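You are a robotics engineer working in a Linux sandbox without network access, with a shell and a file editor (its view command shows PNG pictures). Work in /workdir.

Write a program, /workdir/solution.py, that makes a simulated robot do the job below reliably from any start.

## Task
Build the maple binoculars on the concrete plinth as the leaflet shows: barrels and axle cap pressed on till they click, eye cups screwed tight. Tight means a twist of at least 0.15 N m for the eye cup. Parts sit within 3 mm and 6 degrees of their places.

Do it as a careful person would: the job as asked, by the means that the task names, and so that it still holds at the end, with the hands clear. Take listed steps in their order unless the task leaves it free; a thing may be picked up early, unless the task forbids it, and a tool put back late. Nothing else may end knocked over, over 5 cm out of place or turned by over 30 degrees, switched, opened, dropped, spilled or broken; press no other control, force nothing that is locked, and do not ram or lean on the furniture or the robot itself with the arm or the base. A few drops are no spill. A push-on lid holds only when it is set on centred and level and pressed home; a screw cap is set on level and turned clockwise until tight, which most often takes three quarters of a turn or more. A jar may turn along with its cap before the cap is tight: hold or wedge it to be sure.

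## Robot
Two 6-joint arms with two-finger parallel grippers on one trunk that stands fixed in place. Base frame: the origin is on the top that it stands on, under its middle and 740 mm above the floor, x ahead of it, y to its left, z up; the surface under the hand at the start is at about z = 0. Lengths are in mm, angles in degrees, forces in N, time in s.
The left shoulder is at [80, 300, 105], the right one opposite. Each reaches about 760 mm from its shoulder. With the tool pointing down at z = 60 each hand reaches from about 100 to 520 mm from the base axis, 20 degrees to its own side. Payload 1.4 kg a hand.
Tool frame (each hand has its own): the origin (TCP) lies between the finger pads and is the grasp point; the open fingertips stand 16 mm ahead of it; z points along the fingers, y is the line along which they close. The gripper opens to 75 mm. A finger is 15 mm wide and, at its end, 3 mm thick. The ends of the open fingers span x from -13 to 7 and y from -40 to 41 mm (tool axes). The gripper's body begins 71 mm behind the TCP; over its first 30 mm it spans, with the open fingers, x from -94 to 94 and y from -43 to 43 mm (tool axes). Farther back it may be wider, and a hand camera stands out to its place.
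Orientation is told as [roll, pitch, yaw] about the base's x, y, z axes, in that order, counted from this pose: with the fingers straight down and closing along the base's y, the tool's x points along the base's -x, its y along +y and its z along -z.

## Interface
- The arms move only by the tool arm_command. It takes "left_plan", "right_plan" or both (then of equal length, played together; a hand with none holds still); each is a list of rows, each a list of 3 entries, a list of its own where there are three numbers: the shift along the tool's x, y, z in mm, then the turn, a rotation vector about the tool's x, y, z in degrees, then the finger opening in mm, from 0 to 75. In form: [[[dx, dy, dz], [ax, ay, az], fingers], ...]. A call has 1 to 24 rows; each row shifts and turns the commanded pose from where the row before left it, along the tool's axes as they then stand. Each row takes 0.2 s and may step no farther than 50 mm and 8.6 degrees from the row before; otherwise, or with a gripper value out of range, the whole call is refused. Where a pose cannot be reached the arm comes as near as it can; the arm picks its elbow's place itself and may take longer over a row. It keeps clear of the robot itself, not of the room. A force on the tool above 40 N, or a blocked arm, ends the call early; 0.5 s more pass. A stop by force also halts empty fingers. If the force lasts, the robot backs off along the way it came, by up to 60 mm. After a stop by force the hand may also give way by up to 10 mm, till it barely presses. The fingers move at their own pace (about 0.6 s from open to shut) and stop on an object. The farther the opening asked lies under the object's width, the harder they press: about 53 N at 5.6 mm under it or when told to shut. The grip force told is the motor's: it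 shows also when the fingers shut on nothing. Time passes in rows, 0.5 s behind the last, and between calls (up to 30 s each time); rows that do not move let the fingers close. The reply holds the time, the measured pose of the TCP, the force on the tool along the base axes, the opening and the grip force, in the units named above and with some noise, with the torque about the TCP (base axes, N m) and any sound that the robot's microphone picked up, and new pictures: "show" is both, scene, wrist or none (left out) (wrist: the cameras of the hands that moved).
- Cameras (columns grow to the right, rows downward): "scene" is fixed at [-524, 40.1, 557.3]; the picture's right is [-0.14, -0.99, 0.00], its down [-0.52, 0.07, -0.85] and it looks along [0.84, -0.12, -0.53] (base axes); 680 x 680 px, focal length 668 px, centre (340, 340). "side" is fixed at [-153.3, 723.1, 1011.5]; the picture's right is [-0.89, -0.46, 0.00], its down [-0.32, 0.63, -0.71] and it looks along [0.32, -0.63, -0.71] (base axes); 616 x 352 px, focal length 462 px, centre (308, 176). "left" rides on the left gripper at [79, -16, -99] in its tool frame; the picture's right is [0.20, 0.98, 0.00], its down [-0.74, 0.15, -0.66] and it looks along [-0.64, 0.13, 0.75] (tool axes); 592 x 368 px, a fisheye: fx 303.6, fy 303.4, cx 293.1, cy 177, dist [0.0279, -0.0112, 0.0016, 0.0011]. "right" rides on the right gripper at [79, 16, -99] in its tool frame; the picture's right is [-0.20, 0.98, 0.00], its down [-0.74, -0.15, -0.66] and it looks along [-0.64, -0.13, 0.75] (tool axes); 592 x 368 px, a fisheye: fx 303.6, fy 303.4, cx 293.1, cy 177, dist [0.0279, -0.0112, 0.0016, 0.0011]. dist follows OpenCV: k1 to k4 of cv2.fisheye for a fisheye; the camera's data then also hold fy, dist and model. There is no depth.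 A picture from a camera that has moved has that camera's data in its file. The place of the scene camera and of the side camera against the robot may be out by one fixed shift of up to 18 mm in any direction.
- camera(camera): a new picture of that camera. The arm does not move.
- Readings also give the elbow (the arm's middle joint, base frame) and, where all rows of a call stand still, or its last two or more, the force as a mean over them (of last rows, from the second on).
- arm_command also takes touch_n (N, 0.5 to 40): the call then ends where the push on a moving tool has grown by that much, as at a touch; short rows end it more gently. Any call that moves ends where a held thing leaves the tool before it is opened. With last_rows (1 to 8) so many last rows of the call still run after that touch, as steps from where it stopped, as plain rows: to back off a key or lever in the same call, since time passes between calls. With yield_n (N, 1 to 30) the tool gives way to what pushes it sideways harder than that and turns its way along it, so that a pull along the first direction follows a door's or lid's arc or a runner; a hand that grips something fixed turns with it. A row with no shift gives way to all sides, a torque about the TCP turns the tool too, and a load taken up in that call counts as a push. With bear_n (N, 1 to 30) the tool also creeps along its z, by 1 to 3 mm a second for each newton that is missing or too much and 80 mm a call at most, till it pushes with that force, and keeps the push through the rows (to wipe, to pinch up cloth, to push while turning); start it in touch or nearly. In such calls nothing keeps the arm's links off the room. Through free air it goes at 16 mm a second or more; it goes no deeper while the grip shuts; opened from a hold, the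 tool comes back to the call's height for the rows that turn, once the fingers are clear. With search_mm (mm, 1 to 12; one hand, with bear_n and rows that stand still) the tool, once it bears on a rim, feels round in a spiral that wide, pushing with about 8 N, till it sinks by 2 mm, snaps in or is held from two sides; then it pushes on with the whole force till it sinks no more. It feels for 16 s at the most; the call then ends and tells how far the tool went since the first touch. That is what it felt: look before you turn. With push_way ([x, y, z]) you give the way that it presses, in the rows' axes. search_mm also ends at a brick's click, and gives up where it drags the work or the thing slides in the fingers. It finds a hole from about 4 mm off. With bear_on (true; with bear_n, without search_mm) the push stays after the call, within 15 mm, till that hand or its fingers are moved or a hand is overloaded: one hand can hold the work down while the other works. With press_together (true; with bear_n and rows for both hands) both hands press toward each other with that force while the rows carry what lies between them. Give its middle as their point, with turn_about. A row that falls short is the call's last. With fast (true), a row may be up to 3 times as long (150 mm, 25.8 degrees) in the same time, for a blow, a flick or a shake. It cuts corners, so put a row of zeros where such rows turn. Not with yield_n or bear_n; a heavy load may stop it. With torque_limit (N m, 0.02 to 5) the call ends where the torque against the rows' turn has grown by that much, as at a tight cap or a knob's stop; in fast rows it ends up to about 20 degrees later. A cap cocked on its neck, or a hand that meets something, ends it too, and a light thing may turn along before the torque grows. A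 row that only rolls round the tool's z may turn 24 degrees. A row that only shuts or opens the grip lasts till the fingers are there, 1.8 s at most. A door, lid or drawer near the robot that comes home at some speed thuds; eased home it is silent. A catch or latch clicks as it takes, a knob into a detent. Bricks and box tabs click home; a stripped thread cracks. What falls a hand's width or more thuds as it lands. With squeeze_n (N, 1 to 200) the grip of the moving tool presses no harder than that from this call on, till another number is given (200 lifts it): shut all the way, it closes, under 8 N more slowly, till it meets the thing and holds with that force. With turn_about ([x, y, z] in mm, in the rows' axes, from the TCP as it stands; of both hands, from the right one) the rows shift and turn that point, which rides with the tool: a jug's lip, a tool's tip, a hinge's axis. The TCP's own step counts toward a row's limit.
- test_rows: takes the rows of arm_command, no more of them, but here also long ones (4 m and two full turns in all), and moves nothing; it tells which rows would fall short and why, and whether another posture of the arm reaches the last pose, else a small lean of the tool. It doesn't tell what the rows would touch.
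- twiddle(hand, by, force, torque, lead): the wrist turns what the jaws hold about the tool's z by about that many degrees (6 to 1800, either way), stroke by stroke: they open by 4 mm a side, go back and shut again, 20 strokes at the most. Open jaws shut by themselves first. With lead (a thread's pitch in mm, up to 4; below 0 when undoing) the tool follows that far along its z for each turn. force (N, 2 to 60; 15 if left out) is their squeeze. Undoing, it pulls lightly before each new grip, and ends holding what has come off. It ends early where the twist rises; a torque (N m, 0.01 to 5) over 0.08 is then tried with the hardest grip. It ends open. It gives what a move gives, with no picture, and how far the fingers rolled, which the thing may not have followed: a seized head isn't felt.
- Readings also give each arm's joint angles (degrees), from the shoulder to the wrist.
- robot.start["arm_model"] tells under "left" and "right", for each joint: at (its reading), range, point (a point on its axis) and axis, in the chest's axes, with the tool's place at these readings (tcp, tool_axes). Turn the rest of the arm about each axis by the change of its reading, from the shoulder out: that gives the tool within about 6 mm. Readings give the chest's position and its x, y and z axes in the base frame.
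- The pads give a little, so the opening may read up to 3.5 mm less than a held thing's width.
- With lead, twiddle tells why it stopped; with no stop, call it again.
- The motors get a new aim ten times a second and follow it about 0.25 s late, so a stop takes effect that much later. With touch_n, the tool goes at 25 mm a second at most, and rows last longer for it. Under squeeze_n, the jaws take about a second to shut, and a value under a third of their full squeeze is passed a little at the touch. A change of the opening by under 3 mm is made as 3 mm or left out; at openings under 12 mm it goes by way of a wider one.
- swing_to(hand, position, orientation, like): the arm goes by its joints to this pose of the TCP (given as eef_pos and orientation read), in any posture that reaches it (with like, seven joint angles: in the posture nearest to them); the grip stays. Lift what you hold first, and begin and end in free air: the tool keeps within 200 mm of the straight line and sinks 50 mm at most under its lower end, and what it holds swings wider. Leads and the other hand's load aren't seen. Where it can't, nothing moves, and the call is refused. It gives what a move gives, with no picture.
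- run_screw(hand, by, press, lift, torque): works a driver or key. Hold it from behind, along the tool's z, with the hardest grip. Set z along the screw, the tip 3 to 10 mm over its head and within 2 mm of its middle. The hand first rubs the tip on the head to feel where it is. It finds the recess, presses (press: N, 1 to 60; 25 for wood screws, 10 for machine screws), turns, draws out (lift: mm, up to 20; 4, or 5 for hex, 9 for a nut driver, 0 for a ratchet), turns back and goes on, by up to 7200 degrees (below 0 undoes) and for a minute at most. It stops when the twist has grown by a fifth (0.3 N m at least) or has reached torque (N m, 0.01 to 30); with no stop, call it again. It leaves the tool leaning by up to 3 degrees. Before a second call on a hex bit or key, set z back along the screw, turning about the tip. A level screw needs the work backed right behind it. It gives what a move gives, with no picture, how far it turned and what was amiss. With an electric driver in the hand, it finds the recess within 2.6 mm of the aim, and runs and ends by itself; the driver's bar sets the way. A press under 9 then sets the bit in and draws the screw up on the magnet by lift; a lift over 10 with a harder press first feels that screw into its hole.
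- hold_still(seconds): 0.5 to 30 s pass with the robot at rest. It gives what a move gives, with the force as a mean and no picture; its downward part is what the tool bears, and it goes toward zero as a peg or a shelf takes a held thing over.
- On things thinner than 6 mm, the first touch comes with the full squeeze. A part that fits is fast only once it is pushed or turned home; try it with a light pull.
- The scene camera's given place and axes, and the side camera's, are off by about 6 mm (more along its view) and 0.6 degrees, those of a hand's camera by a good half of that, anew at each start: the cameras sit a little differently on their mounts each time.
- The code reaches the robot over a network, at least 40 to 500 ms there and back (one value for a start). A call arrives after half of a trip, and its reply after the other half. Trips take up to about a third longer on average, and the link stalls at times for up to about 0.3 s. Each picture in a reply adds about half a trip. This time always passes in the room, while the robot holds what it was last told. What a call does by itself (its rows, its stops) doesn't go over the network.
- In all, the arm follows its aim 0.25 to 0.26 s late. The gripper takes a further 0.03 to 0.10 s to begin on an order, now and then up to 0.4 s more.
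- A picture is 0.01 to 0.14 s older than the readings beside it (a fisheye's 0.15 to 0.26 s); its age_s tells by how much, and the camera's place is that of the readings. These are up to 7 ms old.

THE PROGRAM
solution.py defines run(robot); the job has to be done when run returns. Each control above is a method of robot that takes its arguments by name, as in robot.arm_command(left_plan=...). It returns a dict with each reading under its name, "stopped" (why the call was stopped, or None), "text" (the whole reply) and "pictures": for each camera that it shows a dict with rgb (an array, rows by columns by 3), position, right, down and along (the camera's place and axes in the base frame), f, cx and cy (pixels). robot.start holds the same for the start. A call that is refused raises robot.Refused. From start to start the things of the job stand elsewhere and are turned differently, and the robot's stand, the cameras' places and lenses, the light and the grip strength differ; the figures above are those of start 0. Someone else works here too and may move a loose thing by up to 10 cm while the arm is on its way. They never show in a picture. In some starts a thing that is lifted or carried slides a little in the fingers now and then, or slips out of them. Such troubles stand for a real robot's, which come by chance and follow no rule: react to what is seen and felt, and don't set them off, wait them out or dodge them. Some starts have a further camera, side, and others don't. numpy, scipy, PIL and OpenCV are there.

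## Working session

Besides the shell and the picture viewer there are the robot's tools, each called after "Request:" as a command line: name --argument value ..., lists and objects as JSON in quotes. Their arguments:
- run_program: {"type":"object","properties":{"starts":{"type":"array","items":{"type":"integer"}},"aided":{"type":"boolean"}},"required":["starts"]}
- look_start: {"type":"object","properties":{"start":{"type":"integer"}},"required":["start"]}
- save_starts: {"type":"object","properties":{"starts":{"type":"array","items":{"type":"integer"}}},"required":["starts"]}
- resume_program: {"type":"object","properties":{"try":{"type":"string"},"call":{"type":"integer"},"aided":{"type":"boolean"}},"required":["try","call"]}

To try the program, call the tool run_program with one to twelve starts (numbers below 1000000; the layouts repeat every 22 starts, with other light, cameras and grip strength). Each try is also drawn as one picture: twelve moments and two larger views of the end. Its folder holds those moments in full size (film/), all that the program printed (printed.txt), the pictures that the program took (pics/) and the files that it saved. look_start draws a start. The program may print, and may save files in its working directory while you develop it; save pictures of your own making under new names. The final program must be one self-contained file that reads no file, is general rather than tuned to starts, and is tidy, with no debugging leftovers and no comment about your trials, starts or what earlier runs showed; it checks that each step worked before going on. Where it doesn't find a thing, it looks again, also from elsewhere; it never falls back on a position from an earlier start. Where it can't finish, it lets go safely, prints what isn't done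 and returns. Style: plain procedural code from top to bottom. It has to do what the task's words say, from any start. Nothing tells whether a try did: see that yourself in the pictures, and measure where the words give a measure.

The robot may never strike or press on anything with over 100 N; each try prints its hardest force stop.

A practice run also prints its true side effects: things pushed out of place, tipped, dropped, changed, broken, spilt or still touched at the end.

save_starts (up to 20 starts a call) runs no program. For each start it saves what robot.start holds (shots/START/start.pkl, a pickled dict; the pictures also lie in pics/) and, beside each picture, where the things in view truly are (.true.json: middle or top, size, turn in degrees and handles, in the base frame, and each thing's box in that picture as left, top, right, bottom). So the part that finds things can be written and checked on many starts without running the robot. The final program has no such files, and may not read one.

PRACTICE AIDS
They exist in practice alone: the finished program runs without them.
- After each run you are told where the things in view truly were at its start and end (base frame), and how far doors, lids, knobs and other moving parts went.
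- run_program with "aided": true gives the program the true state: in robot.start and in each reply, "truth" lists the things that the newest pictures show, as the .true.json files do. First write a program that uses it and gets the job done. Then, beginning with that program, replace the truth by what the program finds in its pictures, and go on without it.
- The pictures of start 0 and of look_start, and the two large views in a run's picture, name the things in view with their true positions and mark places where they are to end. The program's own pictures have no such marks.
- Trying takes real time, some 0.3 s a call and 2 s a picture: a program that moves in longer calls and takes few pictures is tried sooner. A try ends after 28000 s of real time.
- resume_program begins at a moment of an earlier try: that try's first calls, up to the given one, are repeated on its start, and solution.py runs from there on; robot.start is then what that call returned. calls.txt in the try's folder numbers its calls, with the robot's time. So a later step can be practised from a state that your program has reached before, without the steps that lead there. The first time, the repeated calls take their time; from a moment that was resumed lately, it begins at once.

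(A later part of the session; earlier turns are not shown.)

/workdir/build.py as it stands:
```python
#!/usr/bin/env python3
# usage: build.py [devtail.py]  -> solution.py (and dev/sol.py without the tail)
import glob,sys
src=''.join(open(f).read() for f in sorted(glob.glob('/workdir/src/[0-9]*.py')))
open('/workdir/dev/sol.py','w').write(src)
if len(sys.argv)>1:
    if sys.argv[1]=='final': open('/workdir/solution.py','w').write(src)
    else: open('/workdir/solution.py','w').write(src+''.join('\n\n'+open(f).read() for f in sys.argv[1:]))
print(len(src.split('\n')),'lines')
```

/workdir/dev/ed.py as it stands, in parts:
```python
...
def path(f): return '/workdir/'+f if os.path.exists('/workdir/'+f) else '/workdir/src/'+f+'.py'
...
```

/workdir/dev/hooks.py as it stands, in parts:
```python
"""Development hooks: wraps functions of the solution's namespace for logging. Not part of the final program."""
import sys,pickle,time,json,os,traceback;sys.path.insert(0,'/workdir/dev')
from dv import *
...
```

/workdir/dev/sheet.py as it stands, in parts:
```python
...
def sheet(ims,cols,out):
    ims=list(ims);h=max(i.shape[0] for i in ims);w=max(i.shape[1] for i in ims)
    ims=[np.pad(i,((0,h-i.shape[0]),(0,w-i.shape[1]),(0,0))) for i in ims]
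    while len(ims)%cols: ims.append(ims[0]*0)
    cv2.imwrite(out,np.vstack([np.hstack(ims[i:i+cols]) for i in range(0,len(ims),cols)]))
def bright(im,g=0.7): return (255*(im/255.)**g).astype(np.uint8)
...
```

```bash
cd /workdir; for r in runs/04[1-7]*; do [ -f $r/log.txt ] && { n=$(grep -c "leant" $r/log.txt); s=$(grep "stopped in" $r/log.txt | grep -v -c "torque grew\|held thing left"); [ "$n$s" != "00" ] && echo "$r leant $n stops $s: $(grep "leant\|stopped in" $r/log.txt | grep -v "torque grew\|held thing left" | head -2 | cut -c1-130)"; }; done; rm -rf runs/0[0-2]*/pics runs/0[0-2]*/ov runs/03[0-8]*/pics runs/03[0-8]*/ov; df -h /workdir | tail -1; cat runs/04[3-7]*/printed.txt | sort | uniq -c | sort -rn | head -30
```

```text
runs/041_start51 leant 10 stops 0:    !! #19  the right forearm leant on something, up to 15 N
   !! #20  the right forearm leant on something, up to 18 N
runs/047_start90 leant 30 stops 5:    !! #513  the left forearm leant on something, up to 19 N
   !! #515  the left forearm leant on something, up to 11 N
/dev/vda        252G   60G   22G  74% /
     11 The binoculars are built.
     10 Trying again: the dioptre ring cannot be got at.
      5 Trying again: the right arm was stopped on its way.
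      4 Trying again: the barrel has slipped out.
      2 Trying again: the axle cap is not where it was.
      2 982 The binoculars are built.
      2 128 Trying again: the plinth is not where it was.
      1 calls 997 looks 247 real 2657 cpu 64 []
      1 calls 982 looks 249 real 2709 cpu 86 []
      1 calls 982 looks 234 real 2495 cpu 63 []
      1 calls 980 looks 243 real 2821 cpu 81 []
      1 calls 978 looks 243 real 3059 cpu 82 []
      1 calls 974 looks 236 real 2569 cpu 59 []
      1 calls 971 looks 239 real 2635 cpu 83 []
      1 calls 967 looks 242 real 2712 cpu 81 []
      1 calls 961 looks 234 real 2511 cpu 59 []
      1 calls 951 looks 238 real 2650 cpu 84 []
      1 calls 925 looks 224 real 2529 cpu 57 ['#258 stopped in row 11 (right hand): the held thing left the tool; the']
      1 calls 917 looks 226 real 2458 cpu 63 []
      1 calls 776 looks 216 real 1665 cpu 82 []
      1 calls 611 looks 9 real 59 cpu 3 []
      1 calls 1428 looks 359 real 3317 cpu 103 []
      1 calls 1125 looks 280 real 3391 cpu 85 ['#336 stopped in row 6 (left hand): the held thing left the tool; the c']
      1 calls 1114 looks 266 real 2915 cpu 65 ['#75 stopped in row 7 (left hand): the held thing left the tool; the co', '#94 stopped in row 14 (left hand): the held thing left the tool; the c', '#118 stopped in row 5 (right hand): the held thing left the tool; the ']
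      1 calls 1084 looks 248 real 2737 cpu 61 ['#235 stopped in row 7 (right hand): the held thing left the tool; the ']
      1 calls 1071 looks 254 real 2859 cpu 86 []
      1 calls 1027 looks 252 real 2761 cpu 64 []
      1 calls 1024 looks 259 real 2821 cpu 92 []
      1 calls 1023 looks 279 real 1912 cpu 109 ['#383 stopped in row 6 (right hand): the held thing left the tool; the ', '#473 stopped in row 13 (right hand): the held thing left the tool; the', '#513  the left forearm leant on something, up to 19 N', '#515  the left forearm leant on something, up to 11 N']
      1 calls 1022 looks 258 real 2962 cpu 87 []
```

```bash
cd /workdir; ./build.py final; python3 -m py_compile solution.py && echo ok; python3 -m pyflakes solution.py 2>&1 | head; awk 'length>128' solution.py | wc -l; grep -n -i "open(\|pickle\|debug\|truth\|start [0-9]" solution.py | head; head -30 solution.py; cp solution.py dev/final_B.py
```

```text
2651 lines
ok
python3.13: No module named pyflakes
0
"""Builds the maple binoculars on the concrete plinth, as the leaflet shows.

The hand cameras find the parts by colour and outline. Every picture is matched
against edge models of the parts, and one Kalman filter keeps both the parts'
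poses and the errors of the arms' readings. Each part is then gripped, measured
in the hand, lined up over its place, put on, and checked.

Lengths are in mm, angles in degrees, forces in N. A pose is a 4 x 4 matrix.
"""
import itertools
from types import SimpleNamespace as Record

import cv2
import numpy as np
from numpy.linalg import inv, norm
from scipy.linalg import block_diag
from scipy.spatial import ConvexHull

DEG = np.pi / 180
UP = np.array([0.0, 0.0, 1.0])
job = Record()  # all that is known about the robot and the table; filled by begin()


class Trouble(Exception):
    """A step has not worked."""


# ---------------------------------------------------------------- poses

def rotation(vector):
```

Request:
run_program --starts '[132,133,134,135,136,137,138,139,140,141,142,143]'

```text
start 132: the program ran to its end; ended at 2790 s after 1365 calls; force stops 1, the hardest at 41 N; side effects: none; picture: runs/048_start132/film.png
truly, at the start (base frame, mm): concrete plinth middle [227.0, -72.0, 16.0], turned 133.0 degrees; axle bridge middle [331.0, -27.0, 37.0], turned 118.0 degrees; eyepiece yoke middle [378.0, -261.0, 6.0], turned 28.0 degrees; lens hood middle [64.0, -147.0, 17.0], turned 147.0 degrees; objective lens middle [195.0, 225.0, 8.0], turned -170.0 degrees; prism housing middle [111.0, 93.0, 39.0], turned 2.0 degrees; lens hood middle [280.0, -325.0, 17.0], turned -99.0 degrees; objective lens middle [231.0, -438.0, 8.0], turned 91.0 degrees; prism housing middle [718.0, -339.0, 39.0], turned -155.0 degrees; long eyepiece middle [94.0, -82.0, 13.0], turned 119.0 degrees; short eyepiece middle [495.0, -250.0, 7.0], turned 10.0 degrees; dioptre ring middle [553.0, -333.0, 6.0], turned -95.0 degrees; focus ring middle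 [233.0, 161.0, 7.0], turned 14.0 degrees; maple barrel middle [181.0, -192.0, 24.0], turned 156.0 degrees; eye cup middle [-13.0, 186.0, 9.0], turned -147.0 degrees; maple barrel middle [703.0, -218.0, 24.0], turned 10.0 degrees
truly, at the end (base frame, mm): concrete plinth middle [227.0, -72.0, 16.0], turned 133.0 degrees; axle bridge middle [339.0, -549.0, 74.0], turned 90.0 degrees; eyepiece yoke middle [378.0, -261.0, 6.0], turned 28.0 degrees; lens hood middle [342.0, -440.0, 31.0], turned 9.0 degrees; objective lens middle [342.0, -452.0, 42.0], turned -36.0 degrees; prism housing middle [111.0, 93.0, 39.0], turned 2.0 degrees; lens hood middle [459.0, -385.0, 28.0], turned 140.0 degrees; objective lens middle [448.0, -399.0, 27.0], turned -45.0 degrees; prism housing middle [432.0, -543.0, 39.0], turned -146.0 degrees; long eyepiece middle [94.0, -82.0, 13.0], turned 119.0 degrees; short eyepiece middle [495.0, -250.0, 7.0], turned 10.0 degrees; dioptre ring middle [553.0, -333.0, 6.0], turned -95.0 degrees; focus ring middle [233.0, 161.0, 7.0], turned 14.0 degrees; maple barrel middle [430.0, -422.0, 27.0], turned 135.0 degrees; eye cup middle [-13.0, 186.0, 9.0], turned -147.0 degrees; maple barrel middle [341.0, -473.0, 64.0], turned 132.0 degrees
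Trying again: the bridge has not stayed on.
Trying again: the bridge has not stayed on.
Trying again: the bridge is not to be found.
Trying again: the bridge is not where it was.
Trying again: the bridge is not to be found.
Trying again: the bridge is not to be found.
Trying again: the bridge is not to be found.
Trying again: the bridge is not to be found.
Trying again: the bridge is not to be found.
Trying again: the bridge is not to be found.
Trying again: the bridge is not to be found.
Trying again: the bridge is not to be found.
Stopping: too many tries have failed.
Not done: bridge, prism housing, prism housing, yoke, focus ring, dioptre ring, axle cap, long eyepiece, short eyepiece, eye cup, eye cup.

start 133: the program ran to its end; ended at 1928 s after 994 calls; force stops 0; side effects: none; picture: runs/048_start133/film.png
truly, at the start (base frame, mm): concrete plinth middle [375.0, -214.0, 16.0], turned -47.0 degrees; axle bridge middle [146.0, -5.0, 37.0], turned -45.0 degrees; eyepiece yoke middle [267.0, -102.0, 6.0], turned 16.0 degrees; lens hood middle [182.0, -181.0, 17.0], turned 85.0 degrees; objective lens middle [239.0, -315.0, 8.0], turned -160.0 degrees; prism housing middle [196.0, 150.0, 39.0], turned 116.0 degrees; lens hood middle [356.0, -362.0, 17.0], turned -100.0 degrees; objective lens middle [656.0, -438.0, 8.0], turned 179.0 degrees; prism housing middle [432.0, -437.0, 39.0], turned -148.0 degrees; long eyepiece middle [180.0, 43.0, 13.0], turned -77.0 degrees; short eyepiece middle [620.0, -323.0, 7.0], turned 87.0 degrees; dioptre ring middle [477.0, -199.0, 6.0], turned 118.0 degrees; focus ring middle [69.0, -152.0, 7.0], turned 12.0 degrees; maple barrel middle [271.0, 74.0, 24.0], turned 138.0 degrees; eye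 cup middle [329.0, 0.0, 9.0], turned -151.0 degrees; maple barrel middle [508.0, -294.0, 24.0], turned -128.0 degrees
truly, at the end (base frame, mm): concrete plinth middle [375.0, -213.0, 16.0], turned -47.0 degrees; axle bridge middle [375.0, -213.0, 137.0], turned 134.0 degrees; eyepiece yoke middle [376.0, -213.0, 148.0], turned -45.0 degrees; lens hood middle [411.0, -251.0, 39.0], turned 96.0 degrees; objective lens middle [339.0, -174.0, 56.0], turned -62.0 degrees; prism housing middle [406.0, -246.0, 149.0], turned -50.0 degrees; lens hood middle [339.0, -175.0, 39.0], turned -5.0 degrees; prism housing middle [344.0, -180.0, 149.0], turned 130.0 degrees; long eyepiece middle [352.0, -190.0, 166.0], turned -177.0 degrees; short eyepiece middle [397.0, -236.0, 172.0], turned 73.0 degrees; dioptre ring middle [398.0, -235.0, 159.0], turned 111.0 degrees; focus ring middle [375.0, -213.0, 160.0], turned 2.0 degrees; maple barrel middle [411.0, -251.0, 86.0], turned 23.0 degrees; eye cup middle [353.0, -190.0, 188.0], turned 20.0 degrees; maple barrel middle [339.0, -175.0, 86.0], turned -82.0 degrees; eye cup middle [398.0, -235.0, 188.0], turned -38.0 degrees
The binoculars are built.

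start 134: the program ran to its end; ended at 2429 s after 1228 calls; force stops 0; side effects: none; picture: runs/048_start134/film.png
truly, at the start (base frame, mm): concrete plinth middle [259.0, -258.0, 16.0], turned 140.0 degrees; axle bridge middle [440.0, -168.0, 37.0], turned 137.0 degrees; eyepiece yoke middle [413.0, -326.0, 6.0], turned -99.0 degrees; lens hood middle [123.0, -128.0, 17.0], turned -124.0 degrees; objective lens middle [163.0, -11.0, 8.0], turned 131.0 degrees; prism housing middle [314.0, 43.0, 39.0], turned 45.0 degrees; lens hood middle [605.0, -496.0, 17.0], turned 62.0 degrees; objective lens middle [699.0, -513.0, 8.0], turned -18.0 degrees; prism housing middle [611.0, -335.0, 39.0], turned 131.0 degrees; long eyepiece middle [347.0, -13.0, 13.0], turned 164.0 degrees; short eyepiece middle [757.0, -323.0, 7.0], turned 80.0 degrees; dioptre ring middle [546.0, -307.0, 6.0], turned -1.0 degrees; focus ring middle [205.0, 78.0, 7.0], turned 15.0 degrees; maple barrel middle [295.0, -123.0, 24.0], turned 132.0 degrees; eye cup middle [279.0, 200.0, 9.0], turned -178.0 degrees; maple barrel middle [232.0, -409.0, 24.0], turned -20.0 degrees
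truly, at the end (base frame, mm): concrete plinth middle [259.0, -258.0, 16.0], turned 140.0 degrees; axle bridge middle [440.0, -168.0, 37.0], turned 137.0 degrees; eyepiece yoke middle [413.0, -326.0, 6.0], turned -99.0 degrees; lens hood middle [297.0, -292.0, 39.0], turned -144.0 degrees; objective lens middle [297.0, -292.0, 56.0], turned 51.0 degrees; prism housing middle [288.0, 135.0, 39.0], turned 43.0 degrees; lens hood middle [89.0, 25.0, 17.0], turned 119.0 degrees; objective lens middle [89.0, 25.0, 34.0], turned 98.0 degrees; prism housing middle [453.0, -457.0, 39.0], turned 29.0 degrees; long eyepiece middle [347.0, -13.0, 13.0], turned 164.0 degrees; short eyepiece middle [683.0, -323.0, 7.0], turned 81.0 degrees; dioptre ring middle [546.0, -307.0, 6.0], turned -1.0 degrees; focus ring middle [205.0, 78.0, 7.0], turned 15.0 degrees; maple barrel middle [88.0, 25.0, 64.0], turned -72.0 degrees; eye cup middle [279.0, 200.0, 9.0], turned -178.0 degrees; maple barrel middle [299.0, -292.0, 87.0], turned -110.0 degrees
Trying again: the barrel has slid in the fingers.
Trying again: the barrel is not where it was.
Trying again: the barrel is not to be found.
Trying again: the barrel is not to be found.
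Trying again: the barrel is not to be found.
Trying again: the barrel is not to be found.
Trying again: the barrel is not to be found.
Trying again: the barrel is not to be found.
Trying again: the barrel is not to be found.
Trying again: the barrel is not to be found.
Trying again: the barrel is not to be found.
Trying again: the barrel is not to be found.
Stopping: too many tries have failed.
Not done: barrel, bridge, prism housing, prism housing, yoke, focus ring, dioptre ring, axle cap, long eyepiece, short eyepiece, eye cup, eye cup.

start 135: the program ran to its end; ended at 1944 s after 1078 calls; force stops 0; side effects: none; picture: runs/048_start135/film.png
truly, at the start (base frame, mm): concrete plinth middle [358.0, -205.0, 16.0], turned 122.0 degrees; axle bridge middle [426.0, -83.0, 37.0], turned 161.0 degrees; eyepiece yoke middle [623.0, -346.0, 6.0], turned 51.0 degrees; lens hood middle [271.0, -36.0, 17.0], turned -114.0 degrees; objective lens middle [123.0, 66.0, 8.0], turned -177.0 degrees; prism housing middle [176.0, -117.0, 39.0], turned -170.0 degrees; lens hood middle [222.0, -290.0, 17.0], turned -151.0 degrees; objective lens middle [404.0, -378.0, 8.0], turned 74.0 degrees; prism housing middle [725.0, -298.0, 39.0], turned 38.0 degrees; long eyepiece middle [231.0, 83.0, 13.0], turned 25.0 degrees; short eyepiece middle [600.0, -249.0, 7.0], turned -68.0 degrees; dioptre ring middle [509.0, -286.0, 6.0], turned 28.0 degrees; focus ring middle [160.0, 195.0, 7.0], turned 38.0 degrees; maple barrel middle [349.0, 139.0, 24.0], turned -145.0 degrees; eye cup middle [354.0, 15.0, 9.0], turned 113.0 degrees; maple barrel middle [512.0, -517.0, 24.0], turned -168.0 degrees
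truly, at the end (base frame, mm): concrete plinth middle [358.0, -205.0, 16.0], turned 122.0 degrees; axle bridge middle [357.0, -205.0, 137.0], turned 124.0 degrees; eyepiece yoke middle [358.0, -205.0, 148.0], turned -55.0 degrees; lens hood middle [386.0, -249.0, 39.0], turned -116.0 degrees; objective lens middle [329.0, -161.0, 56.0], turned 103.0 degrees; prism housing middle [382.0, -243.0, 149.0], turned -60.0 degrees; lens hood middle [329.0, -161.0, 39.0], turned -71.0 degrees; objective lens middle [386.0, -249.0, 56.0], turned 92.0 degrees; prism housing middle [333.0, -166.0, 149.0], turned 119.0 degrees; long eyepiece middle [376.0, -230.0, 166.0], turned -62.0 degrees; short eyepiece middle [339.0, -178.0, 172.0], turned -81.0 degrees; dioptre ring middle [339.0, -178.0, 159.0], turned -25.0 degrees; focus ring middle [357.0, -205.0, 160.0], turned 165.0 degrees; maple barrel middle [329.0, -161.0, 86.0], turned -93.0 degrees; eye cup middle [376.0, -231.0, 188.0], turned -147.0 degrees; maple barrel middle [386.0, -249.0, 86.0], turned -96.0 degrees
Trying again: the yoke sticks on its way down.
The binoculars are built.

start 136: the program ran to its end; ended at 1923 s after 999 calls; force stops 0; side effects: none; picture: runs/048_start136/film.png
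truly, at the start (base frame, mm): concrete plinth middle [376.0, -221.0, 16.0], turned -45.0 degrees; axle bridge middle [398.0, -21.0, 37.0], turned -60.0 degrees; eyepiece yoke middle [759.0, -472.0, 6.0], turned 163.0 degrees; lens hood middle [534.0, -232.0, 17.0], turned -112.0 degrees; objective lens middle [151.0, -212.0, 8.0], turned -78.0 degrees; prism housing middle [208.0, 0.0, 39.0], turned 61.0 degrees; lens hood middle [588.0, -340.0, 17.0], turned 40.0 degrees; objective lens middle [760.0, -277.0, 8.0], turned -135.0 degrees; prism housing middle [262.0, -299.0, 39.0], turned -179.0 degrees; long eyepiece middle [315.0, -54.0, 13.0], turned -163.0 degrees; short eyepiece middle [585.0, -424.0, 7.0], turned -142.0 degrees; dioptre ring middle [450.0, -348.0, 6.0], turned 169.0 degrees; focus ring middle [254.0, -87.0, 7.0], turned 3.0 degrees; maple barrel middle [126.0, 96.0, 24.0], turned 139.0 degrees; eye cup middle [110.0, -7.0, 9.0], turned -71.0 degrees; maple barrel middle [313.0, -371.0, 24.0], turned 53.0 degrees
truly, at the end (base frame, mm): concrete plinth middle [376.0, -221.0, 16.0], turned -46.0 degrees; axle bridge middle [377.0, -221.0, 137.0], turned 135.0 degrees; eyepiece yoke middle [377.0, -220.0, 148.0], turned 136.0 degrees; lens hood middle [339.0, -184.0, 39.0], turned -122.0 degrees; objective lens middle [339.0, -184.0, 56.0], turned -108.0 degrees; prism housing middle [345.0, -188.0, 149.0], turned 132.0 degrees; lens hood middle [413.0, -258.0, 39.0], turned 37.0 degrees; objective lens middle [412.0, -259.0, 56.0], turned -81.0 degrees; prism housing middle [409.0, -253.0, 149.0], turned -49.0 degrees; long eyepiece middle [354.0, -199.0, 166.0], turned 111.0 degrees; short eyepiece middle [400.0, -243.0, 172.0],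 turned -115.0 degrees; dioptre ring middle [400.0, -243.0, 159.0], turned 132.0 degrees; focus ring middle [377.0, -221.0, 160.0], turned -123.0 degrees; maple barrel middle [413.0, -258.0, 86.0], turned -36.0 degrees; eye cup middle [354.0, -198.0, 188.0], turned -64.0 degrees; maple barrel middle [340.0, -184.0, 86.0], turned -121.0 degrees
The binoculars are built.

start 137: the program ran to its end; ended at 1841 s after 965 calls; force stops 0; side effects: none; picture: runs/048_start137/film.png
truly, at the start (base frame, mm): concrete plinth middle [359.0, -176.0, 16.0], turned -121.0 degrees; axle bridge middle [446.0, -51.0, 37.0], turned 128.0 degrees; eyepiece yoke middle [461.0, -230.0, 6.0], turned 55.0 degrees; lens hood middle [323.0, 192.0, 17.0], turned -96.0 degrees; objective lens middle [226.0, 29.0, 8.0], turned 18.0 degrees; prism housing middle [131.0, 80.0, 39.0], turned 70.0 degrees; lens hood middle [396.0, -549.0, 17.0], turned 10.0 degrees; objective lens middle [493.0, -432.0, 8.0], turned -20.0 degrees; prism housing middle [574.0, -237.0, 39.0], turned 32.0 degrees; long eyepiece middle [322.0, 41.0, 13.0], turned 84.0 degrees; short eyepiece middle [625.0, -411.0, 7.0], turned 65.0 degrees; dioptre ring middle [507.0, -330.0, 6.0], turned 138.0 degrees; focus ring middle [244.0, -307.0, 7.0], turned -56.0 degrees; maple barrel middle [260.0, -88.0, 24.0], turned 110.0 degrees; eye cup middle [124.0, -135.0, 9.0], turned 175.0 degrees; maple barrel middle [344.0, -380.0, 24.0], turned -61.0 degrees
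truly, at the end (base frame, mm): concrete plinth middle [359.0, -176.0, 16.0], turned -121.0 degrees; axle bridge middle [359.0, -176.0, 137.0], turned -120.0 degrees; eyepiece yoke middle [359.0, -176.0, 148.0], turned 61.0 degrees; lens hood middle [333.0, -221.0, 39.0], turned 126.0 degrees; objective lens middle [385.0, -131.0, 56.0], turned -23.0 degrees; prism housing middle [336.0, -215.0, 149.0], turned -123.0 degrees; lens hood middle [385.0, -131.0, 39.0], turned 69.0 degrees; objective lens middle [333.0, -221.0, 56.0], turned 22.0 degrees; prism housing middle [382.0, -137.0, 149.0], turned 56.0 degrees; long eyepiece middle [374.0, -148.0, 166.0], turned 62.0 degrees; short eyepiece middle [343.0, -204.0, 172.0], turned 103.0 degrees; dioptre ring middle [343.0, -203.0, 159.0], turned 179.0 degrees; focus ring middle [359.0, -176.0, 160.0], turned 67.0 degrees; maple barrel middle [385.0, -131.0, 86.0], turned -114.0 degrees; eye cup middle [343.0, -204.0, 188.0], turned 169.0 degrees; maple barrel middle [333.0, -221.0, 86.0], turned -126.0 degrees
The binoculars are built.

start 138: the program ran to its end; ended at 1637 s after 955 calls; force stops 0; side effects: none; picture: runs/048_start138/film.png
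truly, at the start (base frame, mm): concrete plinth middle [372.0, -174.0, 16.0], turned -44.0 degrees; axle bridge middle [471.0, -102.0, 37.0], turned 117.0 degrees; eyepiece yoke middle [589.0, -241.0, 6.0], turned 37.0 degrees; lens hood middle [245.0, -81.0, 17.0], turned -60.0 degrees; objective lens middle [276.0, 92.0, 8.0], turned -25.0 degrees; prism housing middle [84.0, 91.0, 39.0], turned -100.0 degrees; lens hood middle [243.0, -328.0, 17.0], turned -111.0 degrees; objective lens middle [652.0, -428.0, 8.0], turned 111.0 degrees; prism housing middle [742.0, -455.0, 39.0], turned -62.0 degrees; long eyepiece middle [318.0, 45.0, 13.0], turned 167.0 degrees; short eyepiece middle [503.0, -474.0, 7.0], turned -33.0 degrees; dioptre ring middle [277.0, -399.0, 6.0], turned 88.0 degrees; focus ring middle [274.0, -10.0, 7.0], turned 25.0 degrees; maple barrel middle [127.0, -23.0, 24.0], turned -160.0 degrees; eye cup middle [86.0, -110.0, 9.0], turned 103.0 degrees; maple barrel middle [165.0, -257.0, 24.0], turned 149.0 degrees
truly, at the end (base frame, mm): concrete plinth middle [372.0, -174.0, 16.0], turned -44.0 degrees; axle bridge middle [372.0, -173.0, 137.0], turned 136.0 degrees; eyepiece yoke middle [372.0, -173.0, 148.0], turned -42.0 degrees; lens hood middle [335.0, -136.0, 39.0], turned -147.0 degrees; objective lens middle [335.0, -136.0, 56.0], turned -93.0 degrees; prism housing middle [340.0, -141.0, 149.0], turned 132.0 degrees; lens hood middle [409.0, -209.0, 39.0], turned -154.0 degrees; prism housing middle [404.0, -205.0, 149.0], turned -48.0 degrees; long eyepiece middle [349.0, -150.0, 166.0], turned 89.0 degrees; short eyepiece middle [395.0, -194.0, 172.0], turned -10.0 degrees; dioptre ring middle [395.0, -194.0, 159.0], turned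 19.0 degrees; focus ring middle [372.0, -173.0, 160.0], turned -20.0 degrees; maple barrel middle [409.0, -209.0, 86.0], turned -64.0 degrees; eye cup middle [395.0, -194.0, 188.0], turned 110.0 degrees; maple barrel middle [335.0, -136.0, 86.0], turned 103.0 degrees; eye cup middle [349.0, -151.0, 188.0], turned -57.0 degrees
The binoculars are built.

start 139: the program ran to its end; ended at 1884 s after 1006 calls; force stops 0; side effects: none; picture: runs/048_start139/film.png
truly, at the start (base frame, mm): concrete plinth middle [386.0, 168.0, 16.0], turned -8.0 degrees; axle bridge middle [456.0, 317.0, 37.0], turned -75.0 degrees; eyepiece yoke middle [344.0, -215.0, 6.0], turned -41.0 degrees; lens hood middle [295.0, 302.0, 17.0], turned -5.0 degrees; objective lens middle [190.0, 169.0, 8.0], turned 170.0 degrees; prism housing middle [298.0, 396.0, 39.0], turned -138.0 degrees; lens hood middle [114.0, -23.0, 17.0], turned -105.0 degrees; objective lens middle [119.0, 88.0, 8.0], turned -139.0 degrees; prism housing middle [442.0, -42.0, 39.0], turned 51.0 degrees; long eyepiece middle [602.0, 504.0, 13.0], turned -57.0 degrees; short eyepiece middle [438.0, -258.0, 7.0], turned 5.0 degrees; dioptre ring middle [455.0, 73.0, 6.0], turned 4.0 degrees; focus ring middle [491.0, 492.0, 7.0], turned 109.0 degrees; maple barrel middle [386.0, 557.0, 24.0], turned -131.0 degrees; eye cup middle [408.0, 449.0, 9.0], turned 151.0 degrees; maple barrel middle [306.0, -79.0, 24.0], turned -162.0 degrees
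truly, at the end (base frame, mm): concrete plinth middle [386.0, 168.0, 16.0], turned -9.0 degrees; axle bridge middle [386.0, 168.0, 137.0], turned -7.0 degrees; eyepiece yoke middle [386.0, 169.0, 147.0], turned 173.0 degrees; lens hood middle [334.0, 175.0, 39.0], turned 7.0 degrees; prism housing middle [341.0, 175.0, 149.0], turned 169.0 degrees; lens hood middle [437.0, 162.0, 39.0], turned 46.0 degrees; objective lens middle [335.0, 176.0, 56.0], turned -127.0 degrees; prism housing middle [431.0, 162.0, 149.0], turned -11.0 degrees; long eyepiece middle [354.0, 172.0, 166.0], turned -83.0 degrees; short eyepiece middle [418.0, 164.0, 172.0], turned 97.0 degrees; dioptre ring middle [418.0, 164.0, 159.0], turned -21.0 degrees; focus ring middle [386.0, 168.0, 159.0], turned 59.0 degrees; maple barrel middle [437.0, 162.0, 86.0], turned 67.0 degrees; eye cup middle [354.0, 172.0, 188.0], turned -84.0 degrees; maple barrel middle [334.0, 175.0, 86.0], turned 65.0 degrees; eye cup middle [418.0, 165.0, 188.0], turned -51.0 degrees
The binoculars are built.

start 140: the program ran to its end; ended at 2026 s after 1021 calls; force stops 0; side effects: none; picture: runs/048_start140/film.png
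truly, at the start (base frame, mm): concrete plinth middle [338.0, -200.0, 16.0], turned -107.0 degrees; axle bridge middle [478.0, -258.0, 37.0], turned -89.0 degrees; eyepiece yoke middle [508.0, -525.0, 6.0], turned 140.0 degrees; lens hood middle [453.0, 84.0, 17.0], turned -95.0 degrees; objective lens middle [264.0, -18.0, 8.0], turned 65.0 degrees; prism housing middle [579.0, 75.0, 39.0], turned 61.0 degrees; lens hood middle [320.0, -406.0, 17.0], turned 44.0 degrees; objective lens middle [113.0, -579.0, 8.0], turned 149.0 degrees; prism housing middle [408.0, -555.0, 39.0], turned 154.0 degrees; long eyepiece middle [379.0, 198.0, 13.0], turned 105.0 degrees; short eyepiece middle [314.0, -497.0, 7.0], turned -103.0 degrees; dioptre ring middle [201.0, -264.0, 6.0], turned 131.0 degrees; focus ring middle [456.0, 243.0, 7.0], turned -129.0 degrees; maple barrel middle [416.0, -36.0, 24.0], turned -88.0 degrees; eye cup middle [220.0, -125.0, 9.0], turned 61.0 degrees; maple barrel middle [193.0, -453.0, 24.0], turned 145.0 degrees
truly, at the end (base frame, mm): concrete plinth middle [338.0, -200.0, 16.0], turned -107.0 degrees; axle bridge middle [338.0, -200.0, 137.0], turned -106.0 degrees; eyepiece yoke middle [338.0, -200.0, 147.0], turned -105.0 degrees; lens hood middle [352.0, -150.0, 39.0], turned -123.0 degrees; objective lens middle [353.0, -150.0, 56.0], turned 38.0 degrees; prism housing middle [351.0, -156.0, 149.0], turned 70.0 degrees; lens hood middle [323.0, -250.0, 39.0], turned 77.0 degrees; objective lens middle [323.0, -250.0, 56.0], turned -159.0 degrees; prism housing middle [325.0, -244.0, 149.0], turned -110.0 degrees; long eyepiece middle [346.0, -169.0, 166.0], turned 99.0 degrees; short eyepiece middle [330.0, -231.0, 172.0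], turned -85.0 degrees; dioptre ring middle [329.0, -230.0, 159.0], turned 91.0 degrees; focus ring middle [338.0, -200.0, 159.0], turned -114.0 degrees; maple barrel middle [352.0, -150.0, 86.0], turned 106.0 degrees; eye cup middle [329.0, -231.0, 188.0], turned -112.0 degrees; maple barrel middle [323.0, -250.0, 86.0], turned -90.0 degrees
The binoculars are built.

start 141: the program ran to its end; ended at 1692 s after 917 calls; force stops 0; side effects: none; picture: runs/048_start141/film.png
truly, at the start (base frame, mm): concrete plinth middle [298.0, -125.0, 16.0], turned -88.0 degrees; axle bridge middle [416.0, -18.0, 37.0], turned 83.0 degrees; eyepiece yoke middle [416.0, -178.0, 6.0], turned -88.0 degrees; lens hood middle [131.0, -14.0, 17.0], turned 30.0 degrees; objective lens middle [283.0, 53.0, 8.0], turned -167.0 degrees; prism housing middle [436.0, 231.0, 39.0], turned 166.0 degrees; lens hood middle [138.0, -139.0, 17.0], turned -56.0 degrees; objective lens middle [186.0, -282.0, 8.0], turned -150.0 degrees; prism housing middle [267.0, -284.0, 39.0], turned 95.0 degrees; long eyepiece middle [217.0, 204.0, 13.0], turned 43.0 degrees; short eyepiece middle [460.0, -460.0, 7.0], turned 70.0 degrees; dioptre ring middle [498.0, -352.0, 6.0], turned -89.0 degrees; focus ring middle [459.0, 114.0, 7.0], turned -157.0 degrees; maple barrel middle [342.0, 319.0, 24.0], turned -69.0 degrees; eye cup middle [252.0, 120.0, 9.0], turned -127.0 degrees; maple barrel middle [380.0, -340.0, 24.0], turned -153.0 degrees
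truly, at the end (base frame, mm): concrete plinth middle [298.0, -125.0, 16.0], turned -88.0 degrees; axle bridge middle [299.0, -125.0, 137.0], turned 92.0 degrees; eyepiece yoke middle [299.0, -125.0, 148.0], turned -86.0 degrees; lens hood middle [300.0, -177.0, 39.0], turned 2.0 degrees; objective lens middle [296.0, -72.0, 56.0], turned -175.0 degrees; prism housing middle [300.0, -170.0, 149.0], turned -92.0 degrees; lens hood middle [297.0, -72.0, 39.0], turned -46.0 degrees; objective lens middle [301.0, -177.0, 56.0], turned -98.0 degrees; prism housing middle [298.0, -79.0, 149.0], turned 88.0 degrees; long eyepiece middle [297.0, -93.0, 166.0], turned -55.0 degrees; short eyepiece middle [301.0, -157.0, 172.0], turned 179.0 degrees; dioptre ring middle [301.0, -156.0, 159.0], turned 26.0 degrees; focus ring middle [299.0, -125.0, 160.0], turned -124.0 degrees; maple barrel middle [300.0, -177.0, 86.0], turned 107.0 degrees; eye cup middle [301.0, -156.0, 188.0], turned -83.0 degrees; maple barrel middle [297.0, -72.0, 86.0], turned -59.0 degrees
Trying again: the right arm was stopped on its way.
Trying again: the barrel has slipped out.
Trying again: the long eyepiece is not where it was.
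The binoculars are built.

start 142: the program ran to its end; ended at 1569 s after 942 calls; force stops 0; side effects: none; picture: runs/048_start142/film.png
truly, at the start (base frame, mm): concrete plinth middle [317.0, -218.0, 16.0], turned -94.0 degrees; axle bridge middle [412.0, -80.0, 37.0], turned -90.0 degrees; eyepiece yoke middle [470.0, -4.0, 6.0], turned -97.0 degrees; lens hood middle [231.0, -50.0, 17.0], turned 51.0 degrees; objective lens middle [319.0, 267.0, 8.0], turned 32.0 degrees; prism housing middle [100.0, -48.0, 39.0], turned -85.0 degrees; lens hood middle [342.0, -586.0, 17.0], turned -65.0 degrees; objective lens middle [223.0, -397.0, 8.0], turned -90.0 degrees; prism housing middle [407.0, -371.0, 39.0], turned -65.0 degrees; long eyepiece middle [164.0, -134.0, 13.0], turned 57.0 degrees; short eyepiece middle [481.0, -297.0, 7.0], turned -162.0 degrees; dioptre ring middle [271.0, -460.0, 6.0], turned -38.0 degrees; focus ring middle [494.0, 94.0, 7.0], turned -106.0 degrees; maple barrel middle [455.0, -225.0, 24.0], turned -99.0 degrees; eye cup middle [260.0, 63.0, 9.0], turned -176.0 degrees; maple barrel middle [170.0, -256.0, 24.0], turned 54.0 degrees
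truly, at the end (base frame, mm): concrete plinth middle [317.0, -218.0, 16.0], turned -94.0 degrees; axle bridge middle [319.0, -219.0, 138.0], turned -93.0 degrees; eyepiece yoke middle [320.0, -219.0, 148.0], turned -92.0 degrees; lens hood middle [321.0, -167.0, 39.0], turned -8.0 degrees; objective lens middle [321.0, -166.0, 56.0], turned -87.0 degrees; prism housing middle [316.0, -265.0, 149.0], turned -97.0 degrees; lens hood middle [315.0, -271.0, 39.0], turned -20.0 degrees; objective lens middle [315.0, -271.0, 56.0], turned -4.0 degrees; prism housing middle [322.0, -174.0, 150.0], turned 84.0 degrees; long eyepiece middle [321.0, -188.0, 167.0], turned -24.0 degrees; short eyepiece middle [318.0, -251.0, 172.0], turned -124.0 degrees; dioptre ring middle [318.0, -251.0, 159.0], turned 112.0 degrees; focus ring middle [319.0, -219.0, 160.0], turned -94.0 degrees; maple barrel middle [316.0, -271.0, 86.0], turned -125.0 degrees; eye cup middle [321.0, -187.0, 189.0], turned -10.0 degrees; maple barrel middle [321.0, -167.0, 86.0], turned -127.0 degrees
The binoculars are built.

start 143: the program ran to its end; ended at 2000 s after 1016 calls; force stops 0; side effects: none; picture: runs/048_start143/film.png
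truly, at the start (base frame, mm): concrete plinth middle [363.0, -217.0, 16.0], turned -43.0 degrees; axle bridge middle [360.0, -16.0, 37.0], turned -63.0 degrees; eyepiece yoke middle [447.0, -142.0, 6.0], turned 104.0 degrees; lens hood middle [282.0, -407.0, 17.0], turned -143.0 degrees; objective lens middle [269.0, -76.0, 8.0], turned -94.0 degrees; prism housing middle [300.0, 262.0, 39.0], turned -99.0 degrees; lens hood middle [501.0, -314.0, 17.0], turned -54.0 degrees; objective lens middle [385.0, -395.0, 8.0], turned 39.0 degrees; prism housing middle [574.0, -200.0, 39.0], turned -80.0 degrees; long eyepiece middle [256.0, -330.0, 13.0], turned 41.0 degrees; short eyepiece middle [626.0, -313.0, 7.0], turned -152.0 degrees; dioptre ring middle [496.0, -439.0, 6.0], turned -112.0 degrees; focus ring middle [106.0, -20.0, 7.0], turned 106.0 degrees; maple barrel middle [86.0, 111.0, 24.0], turned 80.0 degrees; eye cup middle [144.0, -88.0, 9.0], turned -77.0 degrees; maple barrel middle [602.0, -413.0, 24.0], turned -43.0 degrees
truly, at the end (base frame, mm): concrete plinth middle [363.0, -216.0, 16.0], turned -43.0 degrees; axle bridge middle [363.0, -216.0, 137.0], turned 138.0 degrees; eyepiece yoke middle [364.0, -215.0, 147.0], turned -41.0 degrees; lens hood middle [401.0, -251.0, 39.0], turned -167.0 degrees; objective lens middle [402.0, -251.0, 56.0], turned -157.0 degrees; prism housing middle [330.0, -185.0, 149.0], turned 134.0 degrees; lens hood middle [325.0, -181.0, 39.0], turned -41.0 degrees; objective lens middle [326.0, -181.0, 56.0], turned 53.0 degrees; prism housing middle [397.0, -247.0, 149.0], turned -47.0 degrees; long eyepiece middle [340.0, -195.0, 166.0], turned -43.0 degrees; short eyepiece middle [387.0, -237.0, 172.0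], turned -162.0 degrees; dioptre ring middle [387.0, -237.0, 159.0], turned -117.0 degrees; focus ring middle [363.0, -216.0, 159.0], turned -103.0 degrees; maple barrel middle [401.0, -251.0, 86.0], turned -114.0 degrees; eye cup middle [387.0, -237.0, 188.0], turned -47.0 degrees; maple barrel middle [325.0, -181.0, 86.0], turned 36.0 degrees
Trying again: the prism housing is not where it was.
The binoculars are built.
```

View /workdir/runs/048_start132/film.png

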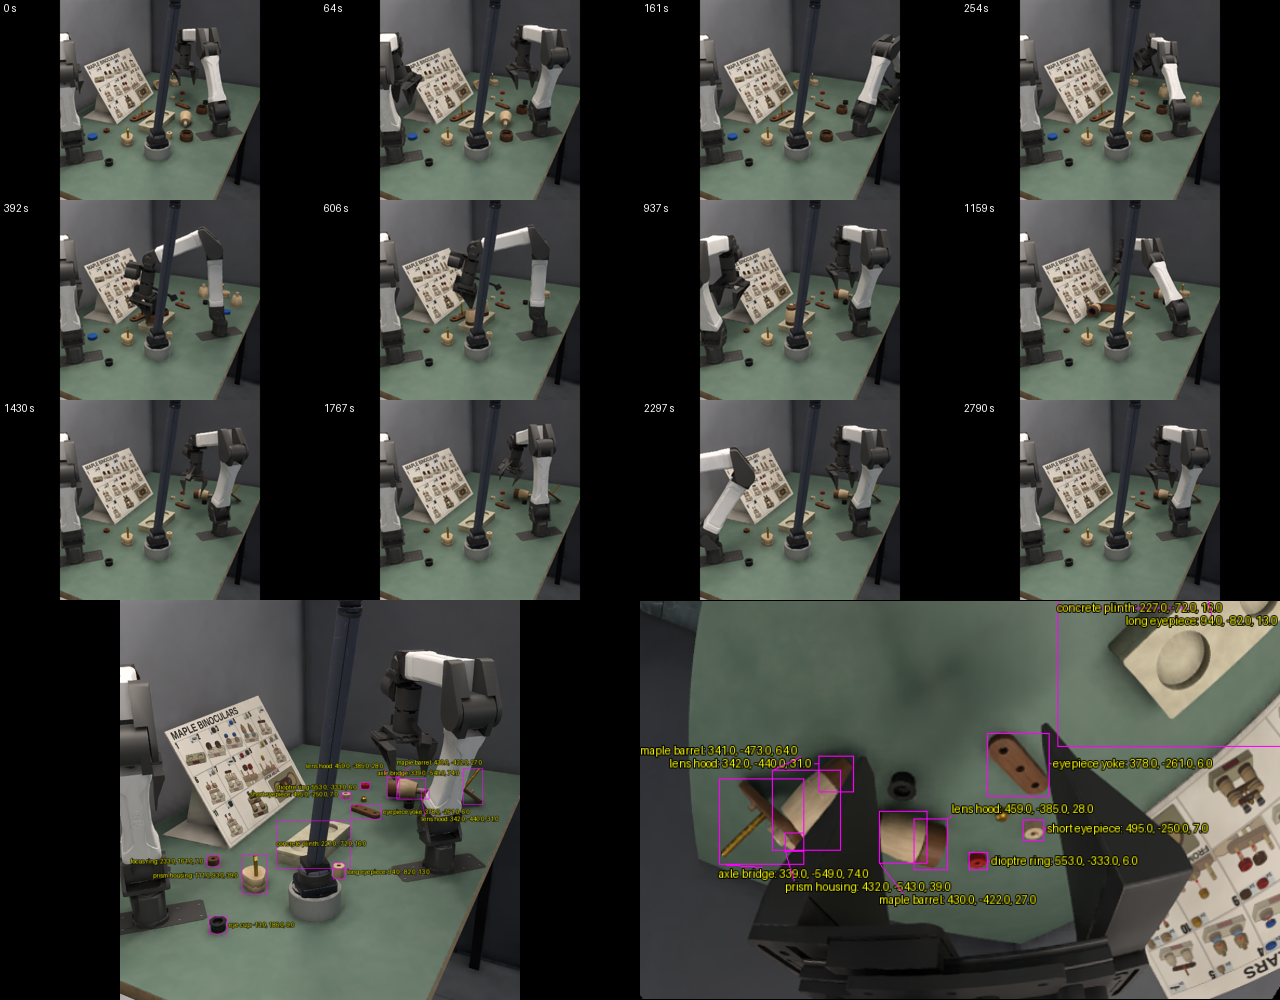

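```bash
cd /workdir; ls runs/048_start132 runs/048_start132/film; ls runs/048_start132/pics/*.png | sed 's/.*pics.//;s/.png//' | sort -n | tr '\n' ' ' | cut -c1-2500; echo; grep -v "arm_command$\|camera$\|swing_to$" runs/048_start132/calls.txt | head; cat dev/sheet.py
```

```text
runs/048_start132:
calls.txt
film
film.png
pics
printed.txt
solution.py

runs/048_start132/film:
00_0s.png
01_64s.png
02_161s.png
03_254s.png
04_392s.png
05_606s.png
06_937s.png
07_1159s.png
08_1430s.png
09_1767s.png
10_2297s.png
11_2790s.png
000_left 000_right 000_scene 000_side 008_right 011_right 014_right 018_right 020_right 024_right 028_left 030_left 034_left 037_left 040_left 043_left 048_right 052_right 056_right 058_right 062_right 066_right 069_right 075_right 083_right 086_right 091_right 096_right 099_right 108_right 114_right 118_right 122_right 126_right 128_right 133_right 138_right 141_right 146_right 151_right 153_right 164_right 168_right 171_right 176_right 178_right 182_right 187_right 191_right 194_right 198_right 200_right 203_right 206_right 212_right 215_right 218_right 220_right 225_right 230_right 233_right 236_right 238_right 244_right 247_right 250_right 255_right 259_right 262_right 265_right 269_right 272_right 277_right 282_right 285_right 290_right 296_right 299_right 302_right 304_right 307_right 310_right 317_right 321_left 323_left 329_left 334_left 337_left 339_left 341_left 346_left 352_right 355_right 359_right 364_right 367_right 370_right 373_right 382_right 385_right 388_right 392_right 398_right 401_right 403_right 405_right 408_right 411_right 415_right 424_right 427_right 429_right 437_right 440_right 443_right 448_right 451_right 454_right 458_right 464_right 467_right 469_right 471_right 475_right 477_right 480_right 482_right 489_right 494_right 497_right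 503_right 506_right 509_right 515_right 521_right 524_right 527_right 530_right 533_right 536_right 540_right 542_right 549_right 551_right 553_right 557_right 559_right 562_right 565_right 571_left 577_left 582_right 584_right 589_left 594_left 598_right 601_right 603_right 606_right 611_left 614_left 621_right 625_right 628_right 630_right 637_left 641_right 644_right 646_right 648_right 652_right 655_right 657_right 660_right 664_right 667_right 671_left 676_right 680_right 683_right 688_left 691_left 694_left 700_right 703_right 707_right 709_right 712_right 716_right 719_right 724_right 729_right 732_right 739_right 742_right 746_right 749_right 752_right 755_right 758_right 760_right 763_right 765_right 768_right 771_right 774_right 776_right 780_right 784_right 788_right 793_left 796_left 800_left 805_right 809_left 814_right 818_right 822_right 824_right 828_right 833_right 835_right 838_right 840_right 844_right 846_right 849_right 851_right 854_right 857_left 860_left 865_right 870_right 877_left 881_left 888_right 890_right 893_right 895_right 898_right 900_right 902_right 905_right 907_right 910_right 914_right 916_right 919_right 921_right 923_right 928_left 931_right 935_right 938_ri

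import cv2,glob,numpy as np,sys
def sheet(ims,cols,out):
    ims=list(ims);h=max(i.shape[0] for i in ims);w=max(i.shape[1] for i in ims)
    ims=[np.pad(i,((0,h-i.shape[0]),(0,w-i.shape[1]),(0,0))) for i in ims]
    while len(ims)%cols: ims.append(ims[0]*0)
    cv2.imwrite(out,np.vstack([np.hstack(ims[i:i+cols]) for i in range(0,len(ims),cols)]))
def bright(im,g=0.7): return (255*(im/255.)**g).astype(np.uint8)
if __name__=='__main__':
    f=sorted(x for x in glob.glob(sys.argv[1]+'/pics/*.png') if '000_' not in x)
    a,b=int(sys.argv[2]),int(sys.argv[3]);sc=float(sys.argv[4]) if len(sys.argv)>4 else 1
    ims=[]
    for i,x in list(enumerate(f))[a:b]:
        im=cv2.imread(x)
        if 'left' in x or 'right' in x: im=im[::-1,::-1]
        im=cv2.resize(bright(im),None,fx=sc,fy=sc,interpolation=cv2.INTER_CUBIC);cv2.putText(im,f'{i} '+x.split('/')[-1][:5],(3,14),0,.5,(0,255,255));ims.append(im)
    sheet(ims,max(1,int(1900/(592*sc))),'/workdir/v/a.png');print(len(f))
```

```bash
cd /workdir; cat > /tmp/s1.py <<'EOF'
import sys,glob,cv2,numpy as np;sys.path.insert(0,'/workdir/dev')
from sheet import *
run,a,b,sc=sys.argv[1],int(sys.argv[2]),int(sys.argv[3]),float(sys.argv[4])
f=sorted([x for x in glob.glob('/workdir/runs/'+run+'/pics/*.png') if a<=int(x.split('/')[-1].split('_')[0])<=b],key=lambda x:int(x.split('/')[-1].split('_')[0]))
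ims=[]
for x in f:
    im=cv2.resize(bright(cv2.imread(x)[::-1,::-1]),None,fx=sc,fy=sc,interpolation=cv2.INTER_AREA);cv2.putText(im,x.split('/')[-1][:6],(3,14),0,.5,(0,255,255));ims.append(im)
sheet(ims,max(1,int(1900/(592*sc))),'/tmp/a.png');print(len(f))
EOF
python3 /tmp/s1.py 048_start132 420 566 0.5
```

```text
40
```

View /tmp/a.png

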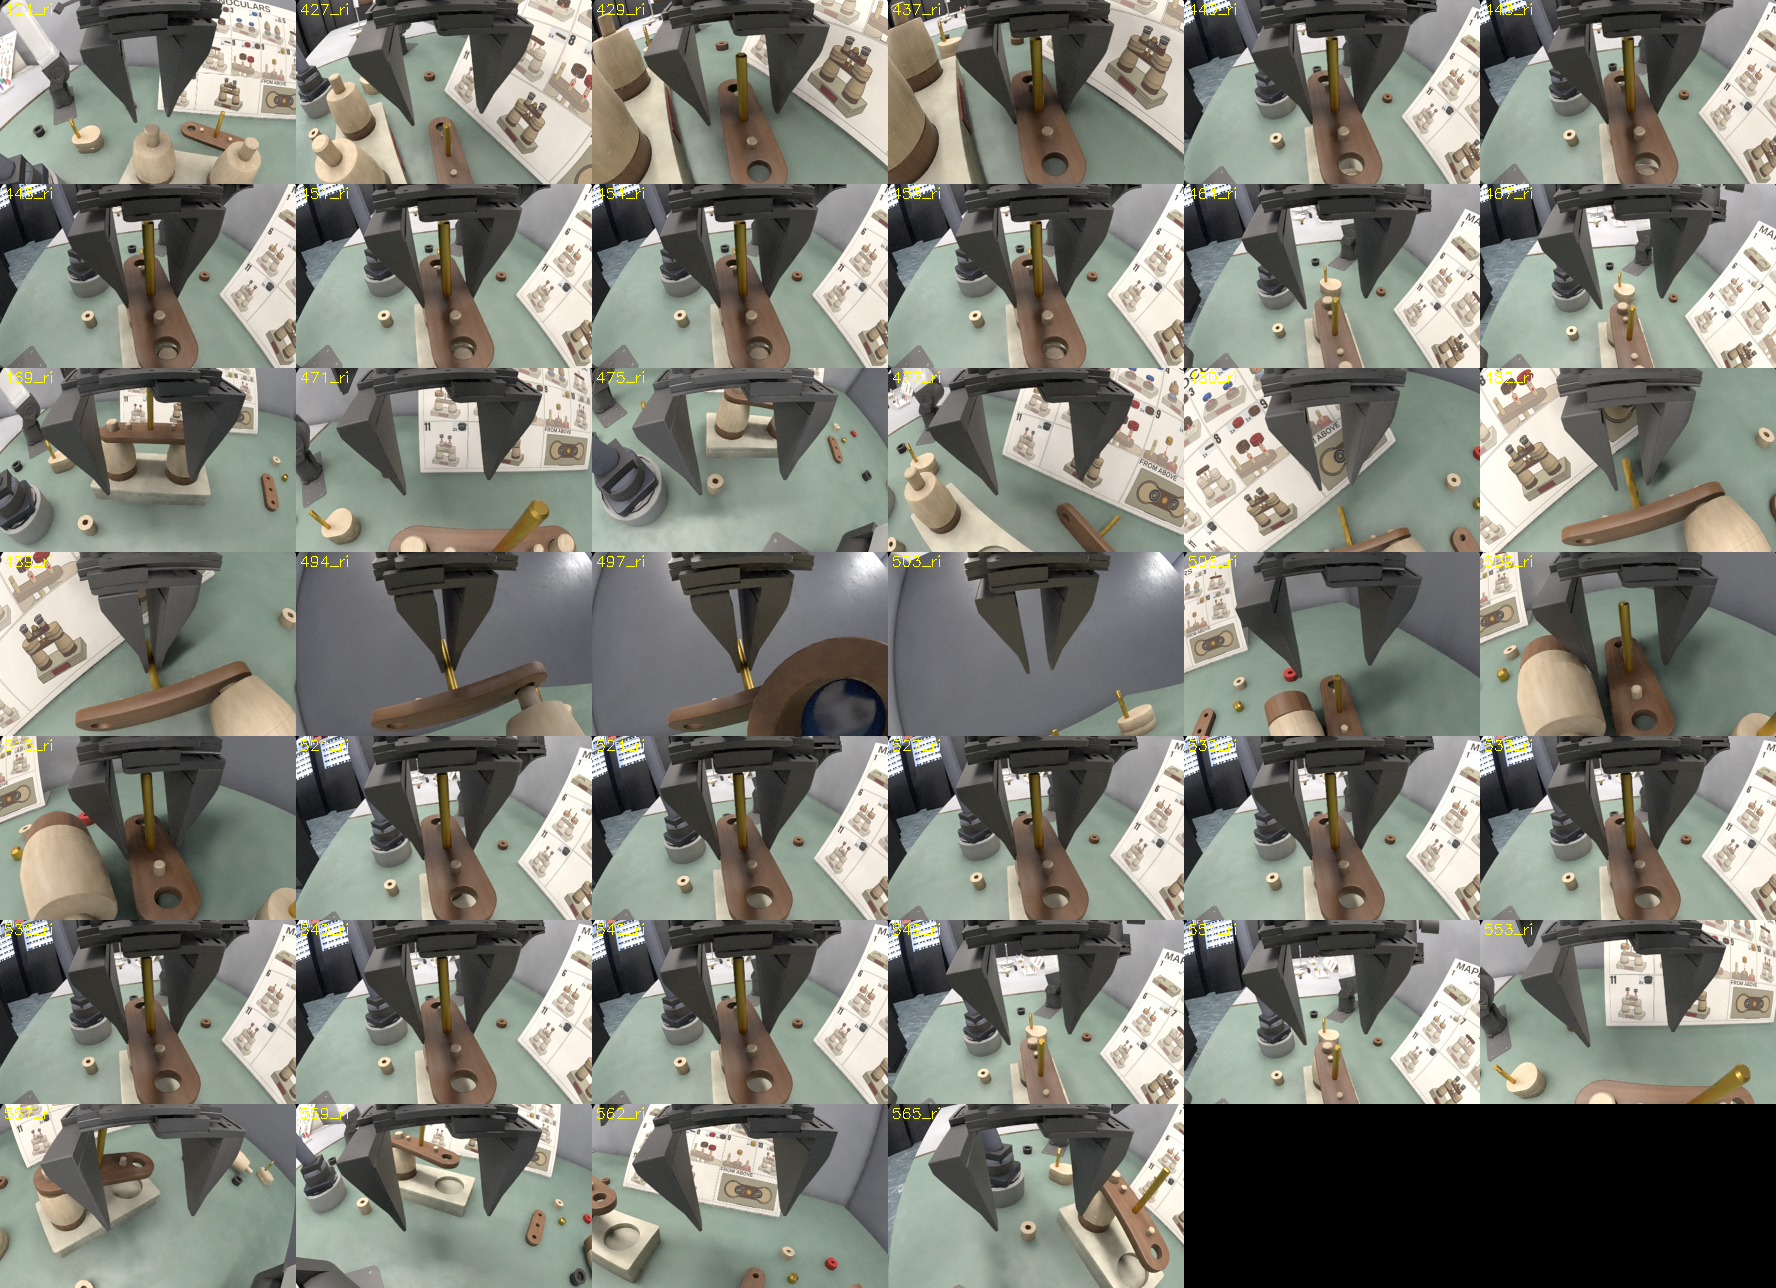

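```bash
cd /workdir; python3 /tmp/s1.py 048_start134 300 470 0.4; sed -n 300,470p runs/048_start134/calls.txt | grep -v "arm_command$\|camera$\|swing_to$"
```

```text
44
```

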